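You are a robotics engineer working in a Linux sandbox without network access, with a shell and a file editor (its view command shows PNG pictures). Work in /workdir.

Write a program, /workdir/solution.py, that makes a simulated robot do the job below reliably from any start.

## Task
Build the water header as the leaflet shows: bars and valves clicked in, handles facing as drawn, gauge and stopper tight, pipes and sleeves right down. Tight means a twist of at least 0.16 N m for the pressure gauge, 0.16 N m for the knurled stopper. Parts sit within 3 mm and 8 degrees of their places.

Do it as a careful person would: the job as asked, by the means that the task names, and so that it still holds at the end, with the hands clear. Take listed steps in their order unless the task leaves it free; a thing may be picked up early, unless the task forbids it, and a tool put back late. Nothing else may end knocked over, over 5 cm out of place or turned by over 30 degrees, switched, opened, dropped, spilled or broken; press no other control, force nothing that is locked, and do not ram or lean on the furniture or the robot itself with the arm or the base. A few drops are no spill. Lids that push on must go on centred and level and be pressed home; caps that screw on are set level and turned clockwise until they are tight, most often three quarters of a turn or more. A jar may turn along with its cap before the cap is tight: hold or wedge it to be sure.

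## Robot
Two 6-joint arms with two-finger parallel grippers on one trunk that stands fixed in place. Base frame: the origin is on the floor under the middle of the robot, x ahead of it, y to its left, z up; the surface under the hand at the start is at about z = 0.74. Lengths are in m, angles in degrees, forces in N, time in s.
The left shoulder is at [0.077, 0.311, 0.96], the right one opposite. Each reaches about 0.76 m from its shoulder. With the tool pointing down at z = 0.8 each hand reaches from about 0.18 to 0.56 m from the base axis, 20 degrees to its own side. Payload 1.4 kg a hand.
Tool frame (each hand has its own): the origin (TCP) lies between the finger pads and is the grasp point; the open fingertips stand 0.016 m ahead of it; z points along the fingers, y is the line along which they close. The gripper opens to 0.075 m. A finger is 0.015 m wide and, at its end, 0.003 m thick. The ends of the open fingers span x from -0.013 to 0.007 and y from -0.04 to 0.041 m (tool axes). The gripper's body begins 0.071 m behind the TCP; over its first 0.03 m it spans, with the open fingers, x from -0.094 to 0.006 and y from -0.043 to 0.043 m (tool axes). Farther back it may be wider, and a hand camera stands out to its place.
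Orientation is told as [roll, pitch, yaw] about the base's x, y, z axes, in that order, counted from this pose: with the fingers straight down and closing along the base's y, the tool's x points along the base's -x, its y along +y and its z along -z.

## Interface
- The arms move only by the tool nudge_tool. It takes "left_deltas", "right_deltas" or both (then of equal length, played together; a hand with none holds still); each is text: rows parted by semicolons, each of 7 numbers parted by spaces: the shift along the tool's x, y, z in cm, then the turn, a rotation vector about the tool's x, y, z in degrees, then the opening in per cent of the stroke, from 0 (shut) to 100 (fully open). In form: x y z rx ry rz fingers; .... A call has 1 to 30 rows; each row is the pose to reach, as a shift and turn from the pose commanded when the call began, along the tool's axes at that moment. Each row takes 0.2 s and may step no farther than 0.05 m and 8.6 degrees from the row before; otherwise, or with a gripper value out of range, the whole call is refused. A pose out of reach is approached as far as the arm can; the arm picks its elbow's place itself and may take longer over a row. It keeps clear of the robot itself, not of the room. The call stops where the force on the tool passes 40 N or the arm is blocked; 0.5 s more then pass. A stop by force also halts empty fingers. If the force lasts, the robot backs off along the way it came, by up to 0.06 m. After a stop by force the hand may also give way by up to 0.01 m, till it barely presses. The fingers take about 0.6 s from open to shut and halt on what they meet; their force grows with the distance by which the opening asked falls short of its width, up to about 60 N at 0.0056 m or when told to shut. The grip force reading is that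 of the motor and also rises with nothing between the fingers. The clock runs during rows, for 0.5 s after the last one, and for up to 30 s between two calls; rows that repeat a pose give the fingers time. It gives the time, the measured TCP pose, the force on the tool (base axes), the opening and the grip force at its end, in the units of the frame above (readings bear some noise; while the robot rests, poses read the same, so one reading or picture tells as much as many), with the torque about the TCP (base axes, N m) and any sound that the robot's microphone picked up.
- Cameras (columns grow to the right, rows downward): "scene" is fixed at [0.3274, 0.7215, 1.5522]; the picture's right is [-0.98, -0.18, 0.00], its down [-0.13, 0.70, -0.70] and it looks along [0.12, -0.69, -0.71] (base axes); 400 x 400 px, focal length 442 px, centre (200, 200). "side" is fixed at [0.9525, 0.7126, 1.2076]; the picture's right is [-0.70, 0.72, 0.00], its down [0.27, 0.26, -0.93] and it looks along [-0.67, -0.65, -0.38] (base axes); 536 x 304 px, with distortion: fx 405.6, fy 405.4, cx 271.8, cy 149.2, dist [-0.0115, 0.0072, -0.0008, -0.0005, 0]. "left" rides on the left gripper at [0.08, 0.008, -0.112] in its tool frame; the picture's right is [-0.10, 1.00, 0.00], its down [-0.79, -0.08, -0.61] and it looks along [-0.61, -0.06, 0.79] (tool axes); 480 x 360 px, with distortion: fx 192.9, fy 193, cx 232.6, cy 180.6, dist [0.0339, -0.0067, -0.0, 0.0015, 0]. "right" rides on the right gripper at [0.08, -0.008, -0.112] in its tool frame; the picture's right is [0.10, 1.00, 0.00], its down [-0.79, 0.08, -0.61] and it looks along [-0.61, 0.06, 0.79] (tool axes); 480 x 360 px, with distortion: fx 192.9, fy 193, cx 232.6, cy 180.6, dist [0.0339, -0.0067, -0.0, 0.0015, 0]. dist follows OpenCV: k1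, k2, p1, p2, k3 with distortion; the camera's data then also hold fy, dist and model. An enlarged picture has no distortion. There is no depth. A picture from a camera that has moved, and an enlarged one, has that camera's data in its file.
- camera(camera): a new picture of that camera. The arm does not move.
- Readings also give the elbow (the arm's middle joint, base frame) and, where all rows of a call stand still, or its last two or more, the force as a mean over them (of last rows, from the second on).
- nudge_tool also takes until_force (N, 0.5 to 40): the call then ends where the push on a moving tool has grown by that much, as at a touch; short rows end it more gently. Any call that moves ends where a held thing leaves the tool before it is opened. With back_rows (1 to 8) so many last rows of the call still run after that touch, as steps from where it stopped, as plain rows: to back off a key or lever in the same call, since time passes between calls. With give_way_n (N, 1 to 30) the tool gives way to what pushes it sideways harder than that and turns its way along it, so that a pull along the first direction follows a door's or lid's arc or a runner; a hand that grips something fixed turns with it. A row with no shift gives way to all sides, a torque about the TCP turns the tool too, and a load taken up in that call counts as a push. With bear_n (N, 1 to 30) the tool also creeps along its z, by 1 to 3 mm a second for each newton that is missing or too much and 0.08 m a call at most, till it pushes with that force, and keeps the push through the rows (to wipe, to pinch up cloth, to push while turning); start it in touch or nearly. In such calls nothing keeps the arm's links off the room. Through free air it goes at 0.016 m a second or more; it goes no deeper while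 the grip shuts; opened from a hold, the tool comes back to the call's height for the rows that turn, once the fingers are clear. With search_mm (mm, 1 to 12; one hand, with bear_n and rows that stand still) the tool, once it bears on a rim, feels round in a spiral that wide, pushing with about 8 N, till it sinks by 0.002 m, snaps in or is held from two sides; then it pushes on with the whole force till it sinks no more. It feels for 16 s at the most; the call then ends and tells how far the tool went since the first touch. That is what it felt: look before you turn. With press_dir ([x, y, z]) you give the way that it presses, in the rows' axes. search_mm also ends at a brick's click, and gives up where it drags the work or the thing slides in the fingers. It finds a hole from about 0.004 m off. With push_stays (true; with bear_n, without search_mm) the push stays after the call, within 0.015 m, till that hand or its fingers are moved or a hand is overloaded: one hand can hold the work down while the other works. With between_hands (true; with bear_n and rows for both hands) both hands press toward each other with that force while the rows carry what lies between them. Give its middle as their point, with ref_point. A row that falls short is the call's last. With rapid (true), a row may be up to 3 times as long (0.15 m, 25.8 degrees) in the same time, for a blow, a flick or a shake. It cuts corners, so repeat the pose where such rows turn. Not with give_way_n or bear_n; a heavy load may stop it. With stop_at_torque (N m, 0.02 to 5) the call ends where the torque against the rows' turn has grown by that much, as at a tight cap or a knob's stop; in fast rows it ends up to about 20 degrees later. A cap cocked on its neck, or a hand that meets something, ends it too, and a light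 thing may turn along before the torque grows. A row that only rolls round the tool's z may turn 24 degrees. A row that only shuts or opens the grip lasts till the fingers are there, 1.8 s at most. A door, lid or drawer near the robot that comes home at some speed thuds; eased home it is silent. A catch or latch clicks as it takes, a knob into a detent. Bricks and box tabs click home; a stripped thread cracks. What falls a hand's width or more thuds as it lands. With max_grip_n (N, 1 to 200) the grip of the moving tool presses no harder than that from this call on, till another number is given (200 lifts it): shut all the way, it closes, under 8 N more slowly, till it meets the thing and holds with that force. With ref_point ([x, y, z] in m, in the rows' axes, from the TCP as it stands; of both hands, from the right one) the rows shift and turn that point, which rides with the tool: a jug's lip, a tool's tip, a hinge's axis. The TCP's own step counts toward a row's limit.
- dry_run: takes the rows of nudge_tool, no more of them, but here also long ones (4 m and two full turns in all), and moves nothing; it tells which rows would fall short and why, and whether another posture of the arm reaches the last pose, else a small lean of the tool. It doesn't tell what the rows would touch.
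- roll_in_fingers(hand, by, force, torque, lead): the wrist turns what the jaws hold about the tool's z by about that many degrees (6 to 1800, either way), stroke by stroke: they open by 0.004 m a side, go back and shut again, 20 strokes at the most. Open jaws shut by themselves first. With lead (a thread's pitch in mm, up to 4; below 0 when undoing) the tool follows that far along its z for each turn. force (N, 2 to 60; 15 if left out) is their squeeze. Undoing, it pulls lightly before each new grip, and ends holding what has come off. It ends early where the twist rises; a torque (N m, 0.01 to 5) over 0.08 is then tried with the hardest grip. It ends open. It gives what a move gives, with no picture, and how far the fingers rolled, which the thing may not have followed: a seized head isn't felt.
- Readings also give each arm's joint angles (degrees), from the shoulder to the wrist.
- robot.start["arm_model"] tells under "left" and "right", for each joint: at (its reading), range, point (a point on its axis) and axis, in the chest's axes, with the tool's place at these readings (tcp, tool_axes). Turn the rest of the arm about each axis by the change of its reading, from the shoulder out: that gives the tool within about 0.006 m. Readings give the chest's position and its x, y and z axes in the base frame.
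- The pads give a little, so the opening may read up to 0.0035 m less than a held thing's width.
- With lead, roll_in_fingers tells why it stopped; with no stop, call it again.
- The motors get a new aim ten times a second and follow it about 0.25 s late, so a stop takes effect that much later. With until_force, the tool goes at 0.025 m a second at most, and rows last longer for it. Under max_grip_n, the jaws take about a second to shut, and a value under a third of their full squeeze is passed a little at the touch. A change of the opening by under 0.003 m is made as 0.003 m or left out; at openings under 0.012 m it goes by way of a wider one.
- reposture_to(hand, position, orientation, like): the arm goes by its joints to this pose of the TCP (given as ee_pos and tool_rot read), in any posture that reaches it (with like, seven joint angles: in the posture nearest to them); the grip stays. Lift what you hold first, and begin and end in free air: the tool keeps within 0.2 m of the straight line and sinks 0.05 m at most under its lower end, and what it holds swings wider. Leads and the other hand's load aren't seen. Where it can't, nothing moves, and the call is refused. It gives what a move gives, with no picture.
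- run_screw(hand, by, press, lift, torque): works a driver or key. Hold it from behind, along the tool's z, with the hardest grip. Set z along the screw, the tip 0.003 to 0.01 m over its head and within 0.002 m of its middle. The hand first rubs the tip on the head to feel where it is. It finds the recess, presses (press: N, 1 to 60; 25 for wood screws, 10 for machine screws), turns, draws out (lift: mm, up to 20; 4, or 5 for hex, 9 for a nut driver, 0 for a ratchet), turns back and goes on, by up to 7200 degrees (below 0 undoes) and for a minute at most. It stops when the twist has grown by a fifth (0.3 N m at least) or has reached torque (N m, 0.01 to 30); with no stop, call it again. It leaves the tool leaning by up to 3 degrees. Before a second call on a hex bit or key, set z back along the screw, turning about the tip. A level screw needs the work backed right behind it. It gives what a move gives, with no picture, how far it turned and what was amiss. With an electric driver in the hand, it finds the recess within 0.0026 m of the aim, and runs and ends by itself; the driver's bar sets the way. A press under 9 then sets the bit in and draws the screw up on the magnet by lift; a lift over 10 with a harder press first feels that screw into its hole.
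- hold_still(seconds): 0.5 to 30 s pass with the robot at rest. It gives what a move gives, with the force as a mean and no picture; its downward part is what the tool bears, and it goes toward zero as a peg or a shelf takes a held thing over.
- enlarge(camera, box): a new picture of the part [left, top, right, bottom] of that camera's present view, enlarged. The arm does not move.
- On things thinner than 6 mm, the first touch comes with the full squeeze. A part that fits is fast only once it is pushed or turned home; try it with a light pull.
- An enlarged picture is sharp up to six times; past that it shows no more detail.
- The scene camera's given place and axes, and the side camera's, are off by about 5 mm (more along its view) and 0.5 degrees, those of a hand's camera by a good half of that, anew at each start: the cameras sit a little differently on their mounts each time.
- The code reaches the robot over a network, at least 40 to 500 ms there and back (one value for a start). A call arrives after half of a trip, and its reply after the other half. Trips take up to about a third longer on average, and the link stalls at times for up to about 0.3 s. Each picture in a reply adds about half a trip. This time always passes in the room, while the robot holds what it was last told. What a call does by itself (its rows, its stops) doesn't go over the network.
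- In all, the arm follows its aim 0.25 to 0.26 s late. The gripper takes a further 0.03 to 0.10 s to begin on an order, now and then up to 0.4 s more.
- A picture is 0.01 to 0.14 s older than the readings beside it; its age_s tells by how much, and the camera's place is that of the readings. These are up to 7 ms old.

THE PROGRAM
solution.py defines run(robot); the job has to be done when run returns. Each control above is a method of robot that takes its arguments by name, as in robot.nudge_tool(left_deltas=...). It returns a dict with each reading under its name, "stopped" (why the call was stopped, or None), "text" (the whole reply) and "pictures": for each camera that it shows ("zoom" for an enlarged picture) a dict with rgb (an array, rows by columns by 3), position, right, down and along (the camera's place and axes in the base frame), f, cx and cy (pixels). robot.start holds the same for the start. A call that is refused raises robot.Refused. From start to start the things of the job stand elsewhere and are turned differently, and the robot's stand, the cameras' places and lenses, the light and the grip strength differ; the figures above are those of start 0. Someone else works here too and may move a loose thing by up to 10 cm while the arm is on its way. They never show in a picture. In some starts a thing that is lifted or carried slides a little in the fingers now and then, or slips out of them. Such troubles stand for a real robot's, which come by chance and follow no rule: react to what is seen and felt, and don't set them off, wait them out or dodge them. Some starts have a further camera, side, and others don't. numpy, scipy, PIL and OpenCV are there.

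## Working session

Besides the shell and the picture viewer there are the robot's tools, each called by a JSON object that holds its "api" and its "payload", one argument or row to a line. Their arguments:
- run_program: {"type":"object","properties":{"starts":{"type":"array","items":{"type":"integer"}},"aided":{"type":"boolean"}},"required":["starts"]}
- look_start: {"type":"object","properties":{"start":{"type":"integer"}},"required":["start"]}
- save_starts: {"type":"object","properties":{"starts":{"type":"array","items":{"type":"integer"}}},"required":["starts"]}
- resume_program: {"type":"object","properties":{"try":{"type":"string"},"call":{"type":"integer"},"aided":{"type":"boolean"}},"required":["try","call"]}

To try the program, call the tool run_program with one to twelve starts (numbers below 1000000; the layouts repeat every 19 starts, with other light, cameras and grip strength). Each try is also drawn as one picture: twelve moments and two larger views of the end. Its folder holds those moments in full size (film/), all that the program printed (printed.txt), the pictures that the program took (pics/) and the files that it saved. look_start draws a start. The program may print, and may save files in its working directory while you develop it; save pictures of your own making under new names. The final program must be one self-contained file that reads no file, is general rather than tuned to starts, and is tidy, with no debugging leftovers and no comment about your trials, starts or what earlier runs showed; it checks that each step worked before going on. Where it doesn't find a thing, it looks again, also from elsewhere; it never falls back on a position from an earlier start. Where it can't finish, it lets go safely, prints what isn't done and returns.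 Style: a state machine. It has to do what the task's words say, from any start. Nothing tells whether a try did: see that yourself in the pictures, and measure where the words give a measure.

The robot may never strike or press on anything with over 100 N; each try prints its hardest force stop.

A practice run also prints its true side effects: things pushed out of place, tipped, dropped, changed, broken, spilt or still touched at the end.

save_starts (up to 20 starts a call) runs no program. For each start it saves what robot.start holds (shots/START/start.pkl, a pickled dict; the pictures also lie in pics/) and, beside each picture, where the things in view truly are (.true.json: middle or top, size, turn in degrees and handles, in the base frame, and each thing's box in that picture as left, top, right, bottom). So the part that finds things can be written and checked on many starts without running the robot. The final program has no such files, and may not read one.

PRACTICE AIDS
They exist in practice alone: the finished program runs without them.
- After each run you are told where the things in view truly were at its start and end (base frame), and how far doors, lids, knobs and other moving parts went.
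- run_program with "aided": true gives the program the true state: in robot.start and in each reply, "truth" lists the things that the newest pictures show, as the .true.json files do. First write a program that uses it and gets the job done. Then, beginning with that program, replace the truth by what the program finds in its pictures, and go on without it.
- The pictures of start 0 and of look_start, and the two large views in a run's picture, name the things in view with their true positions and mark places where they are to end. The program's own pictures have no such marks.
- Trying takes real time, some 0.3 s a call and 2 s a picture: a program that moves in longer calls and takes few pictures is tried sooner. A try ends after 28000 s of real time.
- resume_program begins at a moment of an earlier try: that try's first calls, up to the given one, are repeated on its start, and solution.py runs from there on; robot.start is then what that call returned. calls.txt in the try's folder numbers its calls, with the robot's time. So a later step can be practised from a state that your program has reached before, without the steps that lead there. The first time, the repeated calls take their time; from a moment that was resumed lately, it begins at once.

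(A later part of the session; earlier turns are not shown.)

```bash
cd /workdir; cat S; cat TR; cat T; ./S 044_start39 | tail -60; tail -30 runs/044_start39/log.txt
```

```text
#!/usr/bin/env python
"""S run [from [to]] : compact log. env V=1 shows watches"""
import sys,glob,re,os
V=int(os.environ.get('V',0)); a=int(sys.argv[2]) if len(sys.argv)>2 else 0; b=int(sys.argv[3]) if len(sys.argv)>3 else 1e9
for f in sorted(glob.glob('/workdir/runs/%s*/log.txt'%sys.argv[1])):
    out=['== '+f.split('/')[-2]]; w=0
    for l in open(f):
        m=re.match(r'\[(\d+) (\d+)s r(\d+)\] (.*)',l)
        if not m: out.append(l.rstrip()[:160]); continue
        n,t,r,s=int(m[1]),m[2],m[3],m[4].strip()
        if not a<=n<=b: continue
        k=s.split()[0]
        def add(x): out[-1]+=' '+x
        def num(x): return re.sub(r'(?<![\d])0\.','.',x).replace('-.0 ','0 ')
        if k=='PICK':
            p=re.match(r'PICK (.*?)\((.*?)\) (.)\w+ cost (\S+) (w\d+) at .*? az (\S+) tilt (\S+) -> .*? az (\S+) tilt (\S+) (\w+)',s)
            out.append('%d %ss %s(%s) %s c%s %s %s/%s>%s/%s%s:'%(n,t,*p.groups()[:9],'' if p[10]=='seat' else ' BENCH'))
        elif k in('CHOOSE','ENTER','SET_DOWN','CHECK','CALIBRATE'): 
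            if V and k in('ENTER','CHECK'): add('%s@%d'%(k[0],n))
        elif k=='FASTEN': add('|F@%d'%n)
        elif k=='watch':
            p=re.match(r'watch sup (\S+) xy (\S+) (\S+) depth (\S+) rot (\S+) (\S+) (\S+)(?: land (\S+) (\S+))?',s); w+=1
            if V>1: out.append(num('  %d s%s (%s %s d%s r%s %s %s)'%(n,*p.groups()[:7])+(' L%s %s'%p.groups()[7:] if p[8] else '')))
            elif V: add(num('L(%s %s)'%p.groups()[7:] if p[8] else '(%s %s d%s)'%p.groups()[1:4]))
            elif after: add(num('(%s %s d%s)'%p.groups()[1:4]))
            else: add('.')
        elif k=='track':
            if V>1: out.append('  %d '%n+num(re.sub(r' +',' ',s)))
            elif V or float(re.search(r'sup (\S+)',s)[1])<.45: add('t'+num(re.search(r'sup (\S+)',s)[1]))
        elif k=='swing': add('v' if float(s.split()[1])>0 else '^')
        elif k=='shove': add('P'+s.split()[1]+('!' if 'None' not in s else ''))
        elif k=='stroke': add(num('%s:%s'%(s.split()[4],s.split()[6])))
        elif k=='call':
            x=s.split('|')[1]
            for key,short in(('heard: ',None),('blocked','BLK'),('out of reach','OOR'),('passed','FORCE')):
                if key in x: add(short or re.search(r'heard: ([^/]*)',x)[1].strip().upper())
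            if 'reposture' not in s and not re.search('heard|blocked|out of reach',x): add('{%d %s}'%(n,x[:110]))
        elif k=='lane': pass
        elif k=='close_in':
            if 'False' in s: add('CI'+re.sub(r' +',' ',s[14:s.index('mm')]))
        elif k=='right_up':
            if 'False' in s: add('u')
        elif k=='mount': add(re.sub(r' +',' ',s[6:s.index('mm')]))
        elif k in('approach','clasp'):
            if V>1: out.append('  %d '%n+num(re.sub(r' +',' ',s)))
        elif k=='parts': out.append('  parts '+(s[6:] if V else ' '.join(x for x in re.findall(r'\w[\w ]*\(.*?\)\d+',s[6:]) if int(x.split(')')[1])<25 or ' t0)' not in x)+' '+s[s.index('MISSING'):]))
        elif k=='examine': add(num('EX '+re.sub(r'examine (\w)\w+ .*?sup (\S+) seen (\S+) xy (.*) depth (.*) rot (.*) filled (\w).*',r'\1 s\2/\3 (\4 d\5 r\6) \7',s)))
        else: out.append('%d %ss r%s %s'%(n,t,r,s[:150]))
        after=k in('swing','shove') and not s.startswith('swing -')
    print('\n'.join(out))
#!/usr/bin/env python
"""TR run from to [who]"""
import pickle,sys,glob,numpy as np
np.set_printoptions(precision=1,suppress=True,linewidth=200,floatmode='fixed')
def load(run):
    f=open(glob.glob('/workdir/runs/%s*/trace.pkl'%run)[0],'rb'); out=[]
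    while True:
        try: out.append(pickle.load(f))
        except EOFError: return out
D=np.pi/180
def s(v,p=1): return ' '.join('%*.*f'%(p+3,p,x) if abs(x)>=.5*10**-p else ' '*(p+2)+'.' for x in v/D)
if __name__=='__main__':
  for r in load(sys.argv[1]):
    if int(sys.argv[2])<=r['n']<=int(sys.argv[3]) and (len(sys.argv)<5 or r['who'] in sys.argv[4]):
        print(r['n'],r['hand'][0],r['who'][:5].ljust(5),'pk',s(r['aims'][0]-r['q0']) if r['who'] in('tap',) else ' '*29,'|mv',s(r['q1']-r['q0'],2),'|lag',s(r['aims'][-1]-r['q1']-r['droop']),*[t[:60] for t in r['text'] if 'time_s' not in t])
#!/bin/bash
# T script args... : runs the script on two cores, splitting the args
export OMP_NUM_THREADS=1 OPENBLAS_NUM_THREADS=1 OPENCV_FOR_THREADS_NUM=1
s=$1; shift; A=(); B=(); i=0
for x in ${@:-$(seq 0 18)}; do if ((i%2)); then B+=($x); else A+=($x); fi; i=$((i+1)); done
(python $s ${A[@]} 2>&1 > /workdir/tmp/o1.txt) & (python $s ${B[@]} 2>&1 > /workdir/tmp/o2.txt); wait
cat /workdir/tmp/o1.txt /workdir/tmp/o2.txt | sort -s -n -k1,1
== 044_start39 left [ 1.5 -2.9 4. ]  right [ 1.3 0.5 -2. ] 
24 28s r28 SURVEY
  parts cold bar(351 250 754 t91)48 hot bar(496 171 768 t90)44 red valve(424 -432 758 t88)33 sleeve(467 -131 748 t0)24 sleeve(425 -224 764 t0)24 sleeve(442 -410 750 t82)18 MISSING []
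64 94s sleeve(467 -131 748 t0) r c2.6 w19 -91/0>0/0 BENCH:
87 158s hot bar(497 171 768 t89) l c14.5 w28 -69/8>-60/10 BENCH:
109 194s hot bar(312 -164 754 t90) r c8.5 w24 -151/10>90/60 BENCH:
131 231s hot bar(269 78 761 t0) l c2.2 w24 -120/20>-30/20: . . ^ ^ ^ ^ . ^ ^ . v (2.6 -1.3 d-1.4) ^ ^ ^ . ^ ^ . ^ . . v (-.9 .5 d5.2) |F@197 P14 (0 -.1 d17.3) P22 (0 -.1 d16.8) SNAP P28 (-.1 .3 d18.4) EX T s.69/1617 (.0 .2 d18.6 r-.1 .0 -.1) T
211 314s cold bar(351 250 753 t90) l c8.4 w24 -158/10>-0/60 BENCH: CI [-6.2 -0.1 22.5]  CI [-2.9 0.7 22. ] 
232 351s r383 *** SETBACK the fingers don't get round the cold bar
232 351s r383 RECOVER
232 351s r383 SURVEY
  parts cold bar(351 250 754 t91)43 red valve(424 -432 759 t89)27 sleeve(425 -225 764 t0)23 sleeve(425 -324 764 t0)23 sleeve(425 -274 764 t0)21 sleeve(443 -409 750 t16)15 MISSING []
270 419s cold bar(351 250 754 t91) l c10.7 w24 -159/21>-0/50 BENCH: CI [-4.1 0.1 20.8] 
299 481s cold bar(333 69 761 t1) l c1.5 w24 -2/1>-65/0: CI [ 3.6 -1.8 6.2]  . . ^ . v (-.1 1.6 d10.3) |F@341 SNAP P14 (.1 .3 d18.3) EX T s.56/1758 (.1 .3 d18.3 r.1 -.5 -.1) T
349 544s stopper(717 -334 756 t0) r c1.2 w29 -0/45>46/45: . . . v (-.3 -.1 d6.0) |F@379 0:.11 13:.09 13:.12 13:.14 13:.07 13:.12 13:.09 13:.08 13:.10 13:.14 13:.21 18:.17 13:.18 13:.16 13:.16 13:.18 13:.24 18:.21 13:.20 13:.17 13:.22 18:.21 13:.20 13:.17 13:.17 13:.20 EX T s.63/108 (-.4 -.1 d10.1 r-.6 -.8 .0) T
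556 980s stopper(551 -24 828 t1) r c0.6 w29 41/30>45/30: . |F@571 0:.05 13:.23 16:.20 22:.24 27:.36 27:.46 EX T s.82/110 (-.2 -.1 d9.7 r-.2 -.7 -.0) T
618 1074s gauge(574 -225 766 t0) r c0.4 w47 16/15>45/15: . . . v (-.6 -.4 d5.8) |F@651 0:.08 8:.08 8:.12 8:.11 8:.12 8:.16 8:.17 8:.21 11:.17 8:.18 8:.20 11:.20 15:.24 19:.34 21:.31 21:.34 21:.29 21:.35 21:.30 21:.34 EX T s.87/342 (.2 .1 d10.4 r1.1 -.1 -.0) T
799 1413s gauge(459 -49 814 t1) r c0.2 w47 55/11>48/10: . |F@816 0:.06 8:.16 8:.20 11:.23 14:.22 18:.32 20:.31 21:.33 21:.31 21:.29 21:.31 21:.34 21:.33 EX T s.87/352 (-.2 .5 d10.5 r1.4 -.4 .0) T
908 1594s red valve(494 -324 778 t0) r c2.5 w24 16/45>15/45: . . ^ . . v (-.3 .1 d2.6) P10 (-.3 .0 d8.0) |F@945 P10 (-.3 .0 d8.1) SNAP P18 (.3 .0 d12.5) EX T s.62/363 (.2 .0 d12.7 r0 -.4 -.6) T
956 1648s r1573 INSPECT red valve(423 -432 758 t89) q 0.27
  parts blue pipe(575 347 795 t1)48 sleeve(424 -224 764 t1)23 sleeve(295 -242 748 t3)30 sleeve(424 -324 764 t0)23 sleeve(424 -274 764 t0)21 sleeve(443 -409 750 t15)15 red valve(424 -433 757 t90)41 MISSING []
967 1676s red valve(424 -433 757 t90) r c11.2 w11 -0/50>-75/40 BENCH: CI [-5.2 1. -0.2] 
998 1723s red valve(255 -154 774 t1) l c0.9 w24 -89/26>0/25: . . . v (-.4 -.2 d4.4) |F@1031 P10 (-.2 .3 d7.7) SNAP P18 (-.3 .1 d12.2) EX T s.57/322 (-.4 -.2 d12.7 r-.8 .1 -1.1) T
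1042 1781s blue valve(494 -174 778 t0) r c1.5 w24 15/35>15/34: . . . v (-.3 0 d-.2) P10 (-.5 .0 d7.9) |F@1077 P10 (-.4 0 d7.9) SNAP P18 (-.4 .0 d12.6) EX T s.65/346 (0 -.2 d12.6 r.2 -.1 -.6) T
1088 1836s blue valve(494 -274 778 t0) r c0.8 w24 15/25>14/25: . . . . v (-.2 .0 d1.0) P10 (-.1 .0 d7.7) |F@1127 P10 (-.1 .1 d7.7) SNAP P18 (-.2 -.1 d12.7) EX T s.71/334 (-.3 .0 d12.6 r-.4 -.3 1.0) T
1138 1888s blue valve(494 -224 778 t0) r c0.5 w24 16/20>15/20: . . . v (-.6 -.3 d3.1) |F@1167 P10 (-.6 -.4 d8.2) SNAP P18 (-.3 -.6 d11.5) EX T s.71/328 (-.9 -.1 d12.0 r.1 .4 -.2) T
1178 1932s red pipe(574 297 795 t0) l c1.0 w16 0/25>-14/25: . . ^ . . . . v (-.2 .3 d6.5) |F@1221 P8 (-.1 .2 d19.6) P14 (.1 .1 d19.6) EX T s.84/430 (.0 .2 d19.9 r-.1 -.1 -.0) T
1232 1990s red pipe(574 247 795 t0) l c1.9 w16 2/35>-2/34: . . v (-.4 .3 d17.7) |F@1258 P8 (.1 .3 d19.5) P14 (.2 .3 d19.6) u . u . EX T s.81/436 (-.2 -.1 d19.9 r-.4 -.3 .0) T
1276 2042s blue pipe(574 397 795 t0) l c1.0 w16 76/20>-16/20: . . . . v (-.6 .4 d10.1) |F@1314 P8 (-.6 .3 d19.7) P14 (-.6 .3 d19.6) u . EX T s.81/425 (0 .2 d19.8 r.1 .0 .0) T
1328 2105s blue pipe(575 448 795 t0) l c0.9 w16 14/15>-63/15: . . . v (-.3 .1 d10.0) |F@1357 P8 (-.3 .2 d19.6) P14 (-.2 .2 d19.6) EX T s.89/416 (.0 0 d19.9 r.0 .7 .0) T
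1368 2156s blue pipe(574 347 795 t0) l c0.6 w16 -1/15>-65/15: . . . . v (2.1 -1.6 d.4) ^ . v (-.2 .3 d11.3) |F@1413 P8 (-.2 .1 d20.0) P14 (.1 .0 d19.9) u . EX T s.85/419 (.6 -.1 d20.3 r-.3 1.0 -.0) T
1428 2218s sleeve(295 -242 748 t3) l c1.9 w19 -75/27>-28/30: t.40 . . . v (2.1 -.2 d-.3) ^ . . . . . . . v (.3 -.7 d-.5) ^ . . . v (.1 -.1 d5.1) |F@1521 EX T s.05/178 (.5 -.4 d80.3 r-.7 -.3 .0) T
1527 2310s sleeve(424 -324 764 t1) r c2.7 w19 0/45>28/45: . . . . v (.7 .7 d-1.3) ^ . . . . . . v (0 -.2 d-.2) ^ . v (.8 .6 d-.5) . . . . . v (-.1 -.2 d2.0) ^ . v (-.2 -.2 d5.0) |F@1635 EX T s.02/260 (-.5 -.6 d79.9 r-.1 .1 -.0) T
1641 2403s sleeve(424 -224 764 t1) l c2.3 w19 -60/39>-16/40: t.43 . . . . v (-.5 -.7 d10.5) |F@1679 EX T s.11/260 (.3 -.5 d80.0 r.2 -.6 .0) T
1685 2456s sleeve(424 -274 764 t1) r c1.9 w19 1/29>47/30: . . ^ . . . . . v (.1 -.7 d5.5) |F@1735 EX T s.07/278 (-1.0 -.2 d80.5 r-.4 1.0 .0) T
1741 2511s r2574 INSPECT sleeve(442 -409 750 t17) q 0.15
  parts sleeve(442 -410 750 t90)41 MISSING []
1751 2534s r2592 SURVEY
1790 2600s r2650 Traceback (most recent call last):
  File "solution.py", line 2934, in run
    while job.state is not State.DONE and not (DBG.stop and DBG.stop(job)): job.step()
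                                                                            ~~~~~~~~^^
  File "solution.py", line 2927, in _dstep
    _step(self)
    ~~~~~^^^^^^
  File "solution.py", line 2590, in step
    self.state = getattr(self, "on_" + self.state.name.lower())()
                 ~~~~~~~~~~~~~~~~~~~~~~~~~~~~~~~~~~~~~~~~~~~~~~^^
  File "solution.py", line 2674, in on_survey
    self.find_furniture(views)
    ~~~~~~~~~~~~~~~~~~~^^^^^^^
  File "solution.py", line 2149, in find_furniture
    body.shape = PIPE_TRAY if shape is FULL_PIPE_TRAY else shape
    ^^^^^^^^^^
AttributeError: 'NoneType' object has no attribute 'shape' and no __dict__ for setting new attributes

1790 2600s r2650 END done 18 of 19
[1733 2506s r2564]   swing 2.4 F [-0.7 -0.6  1.1]
[1735 2506s r2566]   watch sup 0.51/0.94 xy 0.1 -0.7 depth 5.5 rot -0.7 0.6 0.0 
[1735 2506s r2566] FASTEN
[1736 2508s r2568]   lane [ 0.  0. 35.] open 47
[1739 2511s r2571] CHECK
[1741 2511s r2574]   examine True sleeve sup 0.07 seen 278 xy -1.0 -0.2 depth 80.5 rot -0.4 1.0 0.0 filled True over [0. 0.]
[1741 2511s r2574] CHOOSE
[1741 2511s r2574] INSPECT sleeve(442 -409 750 t17) q 0.15
[1751 2534s r2591]   parts sleeve(442 -410 750 t90)41 MISSING []
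[1751 2534s r2591] CHOOSE
[1751 2534s r2592] SURVEY
[1790 2600s r2650] Traceback (most recent call last):
  File "solution.py", line 2934, in run
    while job.state is not State.DONE and not (DBG.stop and DBG.stop(job)): job.step()
                                                                            ~~~~~~~~^^
  File "solution.py", line 2927, in _dstep
    _step(self)
    ~~~~~^^^^^^
  File "solution.py", line 2590, in step
    self.state = getattr(self, "on_" + self.state.name.lower())()
                 ~~~~~~~~~~~~~~~~~~~~~~~~~~~~~~~~~~~~~~~~~~~~~~^^
  File "solution.py", line 2674, in on_survey
    self.find_furniture(views)
    ~~~~~~~~~~~~~~~~~~~^^^^^^^
  File "solution.py", line 2149, in find_furniture
    body.shape = PIPE_TRAY if shape is FULL_PIPE_TRAY else shape
    ^^^^^^^^^^
AttributeError: 'NoneType' object has no attribute 'shape' and no __dict__ for setting new attributes

[1790 2600s r2650] END done 18 of 19
```

```bash
cd /workdir; ./S 044_start52 | cut -c1-420; ./S 044_start62 | cut -c1-420
```

```text
== 044_start52 left [1.1 0. 5.2]  right [-0.3 -1.4 -3.4] 
24 27s r26 SURVEY
  parts cold bar(337 321 769 t88)26 hot bar(454 172 770 t90)24 red valve(466 -552 758 t89)30 sleeve(345 -202 750 t89)29 sleeve(341 -483 750 t86)13 MISSING []
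64 89s hot bar(454 172 770 t90) l c7.8 w24 4/50>-150/40 BENCH:
86 146s hot bar(294 175 762 t0) r c1.3 w24 61/20>30/20: . . ^ . v (.1 .2 d2.0) P14 (-.6 .8 d17.0) |F@120 P14 (-.4 1.1 d17.1) SNAP P22 (-.3 .7 d18.1) EX T s.66/1524 (-.4 .8 d18.1 r-.2 .6 -.1) T
131 193s cold bar(337 321 769 t89) l c7.4 w24 -97/39>-135/50 BENCH:
154 236s cold bar(248 -69 761 t0) r c0.1 w24 59/10>30/10: . . v (-.6 -.2 d6.5) |F@179 SNAP P14 (-.2 -.1 d18.2) EX T s.68/1927 (-.3 -.1 d18.3 r.0 .1 -.0) T
187 277s stopper(478 -396 761 t0) r c2.3 w29 -15/20>45/20: . . ^ ^ ^ . v (-.6 -.4 d4.0) |F@217 0:.05 13:.11 13:.13 13:.13 13:.10 13:.10 13:.07 13:.20 18:.27 21:.38 22:.32 24:.44 24:.42 EX T s.86/107 (-.1 -.1 d10.2 r-.5 -.3 -.0) T
312 496s gauge(477 -297 766 t0) r c0.2 w47 2/5>52/4: . . . . v (-.1 -.9 d5.7) |F@343 0:.07 8:.13 8:.10 8:.09 8:.09 8:.34 9:.28 10:.31 12:.37 12:.39 EX T s.86/354 (-.3 .4 d10.7 r1.4 -.4 .0) T
423 688s red valve(397 -398 778 t0) r c0.9 w24 16/30>15/29: . . ^ . v (-.3 .1 d2.5) P10 (-.4 .1 d6.8) |F@454 P10 (-.2 .1 d8.1) P18 (-.2 .2 d8.1) SNAP P24 (-.1 .2 d12.5) EX T s.64/372 (0 .1 d12.6 r-.1 -.3 .4) T
468 739s r768 INSPECT red valve(465 -552 757 t90) q 0.30
  parts blue pipe(536 258 796 t1)40 blue pipe(525 357 796 t1)41 blue pipe(531 308 796 t1)41 sleeve(328 -398 764 t1)36 sleeve(327 -298 764 t1)27 sleeve(346 -201 749 t90)29 sleeve(341 -485 748 t85)13 red valve(465 -553 757 t90)52 MISSING []
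479 768s red valve(465 -553 757 t90) r c11.6 w11 -38/40>105/50 BENCH:
501 804s red valve(261 -81 774 t1) r c0.9 w24 105/24>14/25: CI [1.8 1.7 4.2]  . . . . v (1.5 1.0 d-1.4) ^ ^ . ^ . v (.1 .0 d3.3) |F@555 P10 (.2 -.2 d7.9) P18 (.2 -.2 d11.3) SNAP P24 (.3 -.2 d12.7) EX T s.64/353 (.1 .0 d12.6 r-.1 -.7 .1) T
569 873s blue valve(396 -297 778 t0) r c0.8 w24 1/20>-0/19: . . . v (-.5 .4 d3.4) |F@597 P10 (-.6 .5 d10.2) SNAP P18 (-.6 .6 d12.5) EX T s.69/331 (-.5 .3 d12.7 r.2 -.2 -.7) T
608 921s blue valve(396 -247 778 t0) r c0.3 w24 17/10>15/9: . . . FORCE {635  stopped in row 2 (right hand): the force on the tool passed its limit at 40 N (the readings are from after th} v (-.6 .4 d4.5) |F@637 P10 (-.4 .3 d9.1) SNAP P18 (-.5 .3 d12.8) EX T s.63/330 (-.5 -.2 d13.0 r-.6 .1 -1.2) T
649 965s blue valve(397 -347 778 t0) r c0.4 w24 15/10>16/10: . . . v (-.2 .0 d3.7) |F@679 P10 (-.1 0 d7.7) SNAP P18 (-.2 -.1 d12.9) EX T s.66/348 (-.7 .1 d13.0 r-.2 .8 1.1) T
690 1009s red pipe(547 158 795 t0) l c1.0 w16 15/35>-30/35: . . v (-.2 .3 d6.4) |F@716 P8 (-.1 .2 d19.6) P14 (.4 0 d19.0) EX T s.83/442 (.3 .0 d19.9 r-.1 .0 -.0) T
727 1054s red pipe(542 208 796 t0) l c2.9 w16 15/45>-1/44: . . ^ . . v v (-2.0 1.6 d6.0) . ^ . v (0 -.5 d-1.1) P14 (-.2 .0 d-1.0) ^ . . . . v (-.2 .6 d8.4) |F@800 P8 (.0 -.2 d24.5) P14 (-.2 -.1 d11.4) P20 (.4 -.2 d11.2) P26 (.4 -.3 d8.5) BLK P32! (-.2 -.9 d25.1) u . u . EX T s.78/442 (.4 .0 d19.8 r-.1 .1 .0) T
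828 1145s blue pipe(525 358 796 t0) l c0.6 w16 75/15>-30/15: . . . . v (-.3 .2 d7.3) |F@867 P8 (-.2 .4 d19.7) P14 (.3 .2 d17.8) P20 (-.1 .4 d19.7) EX T s.86/414 (-.2 .2 d20.2 r.1 -.3 -.0) T
881 1204s blue pipe(530 308 795 t0) l c1.2 w16 -1/20>-48/20: . . . v (-.2 .4 d6.3) |F@912 P8 (-.2 .2 d19.7) P14 (.3 -.2 d18.9) EX T s.89/420 (.3 -.1 d19.9 r0 .2 .0) T
923 1250s blue pipe(536 258 795 t0) l c1.6 w16 -12/30>-61/30: . . . v (-.1 .3 d4.0) |F@958 P8 (-.2 .2 d19.8) P14 (-.1 .1 d19.8) EX T s.85/411 (.0 0 d19.8 r0 .5 -.0) T
969 1302s sleeve(328 -398 764 t1) r c3.0 w19 -60/39>31/40: . . ^ . . v (-.1 -.4 d8.3) |F@1005 EX T s.03/260 (.1 -.5 d80.1 r-.4 -1.3 -.0) T
1011 1349s sleeve(327 -348 764 t0) r c2.6 w19 -60/35>33/35: . . v (-.5 -.2 d8.8) |F@1038 EX T s.06/203 (-.1 .4 d80.3 r-.3 .4 -.0) T
1044 1388s sleeve(327 -298 764 t1) r c1.7 w19 1/25>44/25: . . . . v (-.1 .2 d2.8) ^ . . . v (-.3 -.6 d6.4) |F@1098 EX T s.06/207 (-.4 -.1 d79.9 r.1 -1.2 .0) T
1108 1451s r1634 INSPECT sleeve(341 -485 747 t84) q 0.13
  parts sleeve(346 -201 749 t90)29 MISSING []
1118 1474s sleeve(339 -484 748 t0) r c2.7 w19 -90/20>43/20: . . . . . v (-.1 -.4 d3.8) |F@1162 EX T s.08/276 (-.5 .5 d81.0 r-.4 1.0 -.0) T
1168 1524s r1716 INSPECT sleeve(346 -201 749 t90) q 0.29
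  parts sleeve(345 -201 750 t88)29 MISSING []
1178 1543s sleeve(345 -201 750 t88) r c4.2 w19 -79/13>31/75: t.36 . .
1202 1582s r1773 *** SETBACK the sleeve doesn't show where it should
1202 1582s r1773 RECOVER
1211 1606s r1796 SURVEY
  parts sleeve(257 3 750 t87)25 MISSING []
1252 1673s r1860 INSPECT sleeve(257 3 750 t87) q 0.25
  parts sleeve(257 4 750 t87)53 MISSING []
1258 1695s sleeve(257 4 750 t87) l c4.5 w19 55/28>-43/60: OOR
1260 1702s r1880 *** SETBACK the left arm was stopped on its way
1260 1702s r1880 RECOVER
1260 1702s r1880 SURVEY
1304 1776s r1934 Traceback (most recent call last):
  File "solution.py", line 2934, in run
    while job.state is not State.DONE and not (DBG.stop and DBG.stop(job)): job.step()
                                                                            ~~~~~~~~^^
  File "solution.py", line 2927, in _dstep
    _step(self)
    ~~~~~^^^^^^
  File "solution.py", line 2590, in step
    self.state = getattr(self, "on_" + self.state.name.lower())()
                 ~~~~~~~~~~~~~~~~~~~~~~~~~~~~~~~~~~~~~~~~~~~~~~^^
  File "solution.py", line 2674, in on_survey
    self.find_furniture(views)
    ~~~~~~~~~~~~~~~~~~~^^^^^^^
  File "solution.py", line 2149, in find_furniture
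    body.shape = PIPE_TRAY if shape is FULL_PIPE_TRAY else shape
    ^^^^^^^^^^
AttributeError: 'NoneType' object has no attribute 'shape' and no __dict__ for setting new attributes

1304 1776s r1934 END done 18 of 19
== 044_start62 left [-1.1 -1.3 1.1]  right [1.2 0.1 1.1] 
24 28s r27 SURVEY
  parts cold bar(402 397 766 t85)44 hot bar(525 355 777 t1)42 red valve(534 -435 753 t91)29 sleeve(426 -412 750 t90)36 MISSING []
64 95s hot bar(525 355 777 t1) l c2.1 w24 -46/25>-31/25: . . ^ ^ . v (-.4 .5 d6.7) |F@97 P14 (-.1 -.4 d17.3) SNAP P22 (.1 .0 d18.4) EX T s.70/1623 (.0 .2 d18.5 r-.1 .4 -.1) T
108 170s cold bar(401 398 766 t86) l c8.4 w24 77/8>-0/60 BENCH:
130 208s cold bar(337 -94 761 t2) l c1.5 w24 -145/8>29/10: . . . . v (.7 -.7 d.2) SNAP P14 (0 -.2 d18.5) |F@173 P14 (0 -.2 d18.6) EX T s.62/1627 (-.2 -.1 d18.5 r.1 .5 -.0) T
181 275s stopper(744 -285 756 t1) r c5.6 w29 -0/50>45/50: CI [ -3.5 0.1 -12.2]  . . . v (-.3 0 d6.2) |F@219 0:.10 13:.14 13:.09 13:.08 13:.08 13:.11 13:.07 13:.09 13:.11 13:.22 17:.26 21:.27 25:.26 31:.20 34:.33 34:.30 34:.39 34:.27 34:.26 34:.28 34:.33 34:.25 34:.26 34:.34 34:.25 EX T s.59/106 (-.4 .2 d10.3 r.1 -.1 -.0) T
378 616s stopper(550 -24 828 t0) r c0.6 w29 37/30>44/30: . |F@391 0:.10 13:.34 15:.26 19:.30 23:.45 23:.49 EX T s.80/112 (-.2 -.2 d9.8 r-.1 -.7 -.0) T
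435 709s gauge(631 -217 761 t0) r c1.0 w47 15/25>45/24: . . . . . . v (-.5 .4 d5.6) |F@483 0:.06 8:.13 8:.10 8:.09 8:.09 8:.19 11:.27 13:.46 13:.43 EX T s.88/333 (.1 .1 d10.2 r.9 -.2 -.0) T
553 907s red valve(489 -323 779 t1) r c2.6 w24 16/45>14/45: . . . . v (.1 0 d1.5) P10 (-.2 .0 d6.9) |F@595 P10 (-.1 0 d8.0) P18 (-.1 -.1 d8.1) SNAP P24 (.3 .0 d12.3) EX T s.63/388 (.4 .0 d12.6 r.1 .5 -.1) T
609 971s r966 INSPECT red valve(533 -435 752 t90) q 0.29
  parts red pipe(572 239 796 t1)64 blue pipe(597 336 796 t1)54 blue pipe(611 384 796 t1)48 sleeve(421 -173 764 t2)33 sleeve(425 -412 749 t90)36 sleeve(420 -223 764 t2)28 red valve(533 -435 753 t90)47 MISSING []
619 1000s red valve(533 -435 753 t90) r c13.4 w11 7/40>120/50 BENCH:
644 1040s red valve(295 -83 774 t0) r c1.4 w24 47/40>14/40: CI [1.5 2.4 5.6]  . . . v (-.1 -.1 d2.9) P10 (-.2 -.1 d7.4) |F@687 P10 (-.1 -.1 d8.4) SNAP P18 (.1 -.2 d12.7) EX T s.63/366 (.3 -.2 d12.8 r-.4 -.4 .4) T
698 1100s blue valve(490 -224 778 t0) r c1.5 w24 14/35>14/35: . . . v (-.3 0 d2.9) P10 (-.3 -.1 d7.7) |F@734 P10 (-.2 -.1 d7.8) SNAP P18 (-.1 -.1 d12.5) EX T s.67/342 (0 -.4 d12.7 r-.2 .4 -1.1) T
745 1156s blue valve(489 -274 778 t0) r c0.8 w24 14/25>14/24: . . ^ . v (0 -.1 d2.0) P10 (-.1 -.2 d8.5) |F@781 P10 (0 -.3 d8.5) P18 (-.1 -.3 d8.5) SNAP P24 (0 -.2 d12.7) EX T s.72/325 (-.3 0 d12.7 r.3 -.2 .0) T
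795 1212s blue valve(491 -174 778 t0) r c0.6 w24 13/20>14/20: . . . v (-1.9 -1.1 d-1.1) ^ . v (-.2 -.1 d2.2) P18 (-.2 -.1 d11.1) |F@835 P10 (-.1 -.1 d11.2) SNAP P18 (-.1 -.1 d12.8) EX T s.70/345 (-.5 .2 d12.9 r.2 .3 .5) T
846 1265s red pipe(572 240 796 t1) l c0.8 w16 1/36>-32/35: . . . v (0 .3 d2.0) P8 (-.4 .2 d19.2) |F@879 P8 (-.1 .0 d19.6) P14 (-.1 .0 d19.7) EX T s.83/432 (0 .1 d19.6 r.0 -.5 -.0) T
890 1316s red pipe(584 288 796 t0) l c1.9 w16 0/35>-17/35: . . . v (-.6 .4 d11.9) |F@922 P8 (.0 -.1 d19.6) P14 (.1 -.2 d16.3) P20 (-.2 .1 d19.7) EX T s.77/440 (.0 0 d20.3 r.3 -.1 -.0) T
936 1368s blue pipe(597 336 796 t0) l c0.6 w16 -0/30>-32/29: . . . . . v (-.3 .3 d8.7) |F@980 P8 (-.1 .1 d19.7) P14 (0 .1 d19.7) EX T s.85/437 (.2 .2 d19.8 r.1 .0 .0) T
991 1427s blue pipe(623 433 796 t0) l c1.6 w16 0/30>-16/30: . . . . . v (-.4 .5 d6.9) |F@1033 P8 (-.6 .3 d19.7) P14 (-.5 .2 d19.7) EX T s.81/438 (-.4 .3 d19.7 r-.2 -.3 -.0) T
1044 1485s blue pipe(610 384 796 t0) l c1.6 w16 14/25>-17/24: . . ^ . . v (-.3 .4 d8.2) |F@1077 P8 (.1 .2 d20.0) P14 (.2 .3 d19.9) EX T s.84/424 (0 .2 d19.8 r-.1 -.6 .0) T
1088 1534s sleeve(421 -173 764 t2) l c2.1 w19 -59/33>-31/35: . . . . . . v (-.5 -.1 d7.0) |F@1135 EX T s.10/273 (.6 -.2 d80.1 r-.2 -1.4 -.0) T
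1141 1587s sleeve(420 -223 764 t1) l c2.4 w19 -60/39>-32/40: . . . v (-.9 .2 d5.1) |F@1173 EX T s.13/237 (.3 -.5 d79.8 r-.7 -1.3 -.0) T
1179 1629s sleeve(419 -323 764 t1) r c2.3 w19 1/40>45/40: . . ^ . . . v (.3 .1 d-.4) ^ . . . . . . . v (.3 .7 d-.4) ^ . . . v (.3 .8 d-.4) . . . v (.1 .1 d-.5) ^ . ^ . . . v (-.1 .2 d-.6) ^ . v (-.3 .8 d-.7) . . . . . v (.1 -.6 d4.3) |F@1355 EX T s.08/244 (.5 .1 d80.3 r-.3 .6 .0) T
1361 1782s sleeve(420 -273 764 t1) r c1.9 w19 1/30>43/30: . . . . v (-.1 -.3 d3.6) |F@1398 EX T s.06/211 (-.4 -.3 d80.0 r.7 -.5 -.0) T
1404 1829s r1985 INSPECT sleeve(425 -412 750 t91) q 0.36
  parts sleeve(423 -412 750 t87)31 MISSING []
1414 1854s sleeve(423 -412 750 t87) r c8.5 w19 -80/34>-31/60: . . . v (-.4 -.7 d9.0) |F@1448 EX T s.08/242 (-.3 .3 d79.7 r.3 1.2 .0) T
1454 1909s r2061 REVIEW
1463 1937s r2083 review t bar:18.8/0.0/0.71 d bar:18.4/0.0/0.65 opper:10.3/0.0/0.59 gauge:9.5/0.0/0.71 valve:12.5/0.0/0.57 valve:12.6/0.0/0.63 valve:12.9/0.0/0.53 valv
1463 1937s r2083 FINISH
1465 1947s r2088 END done 19 of 19
```

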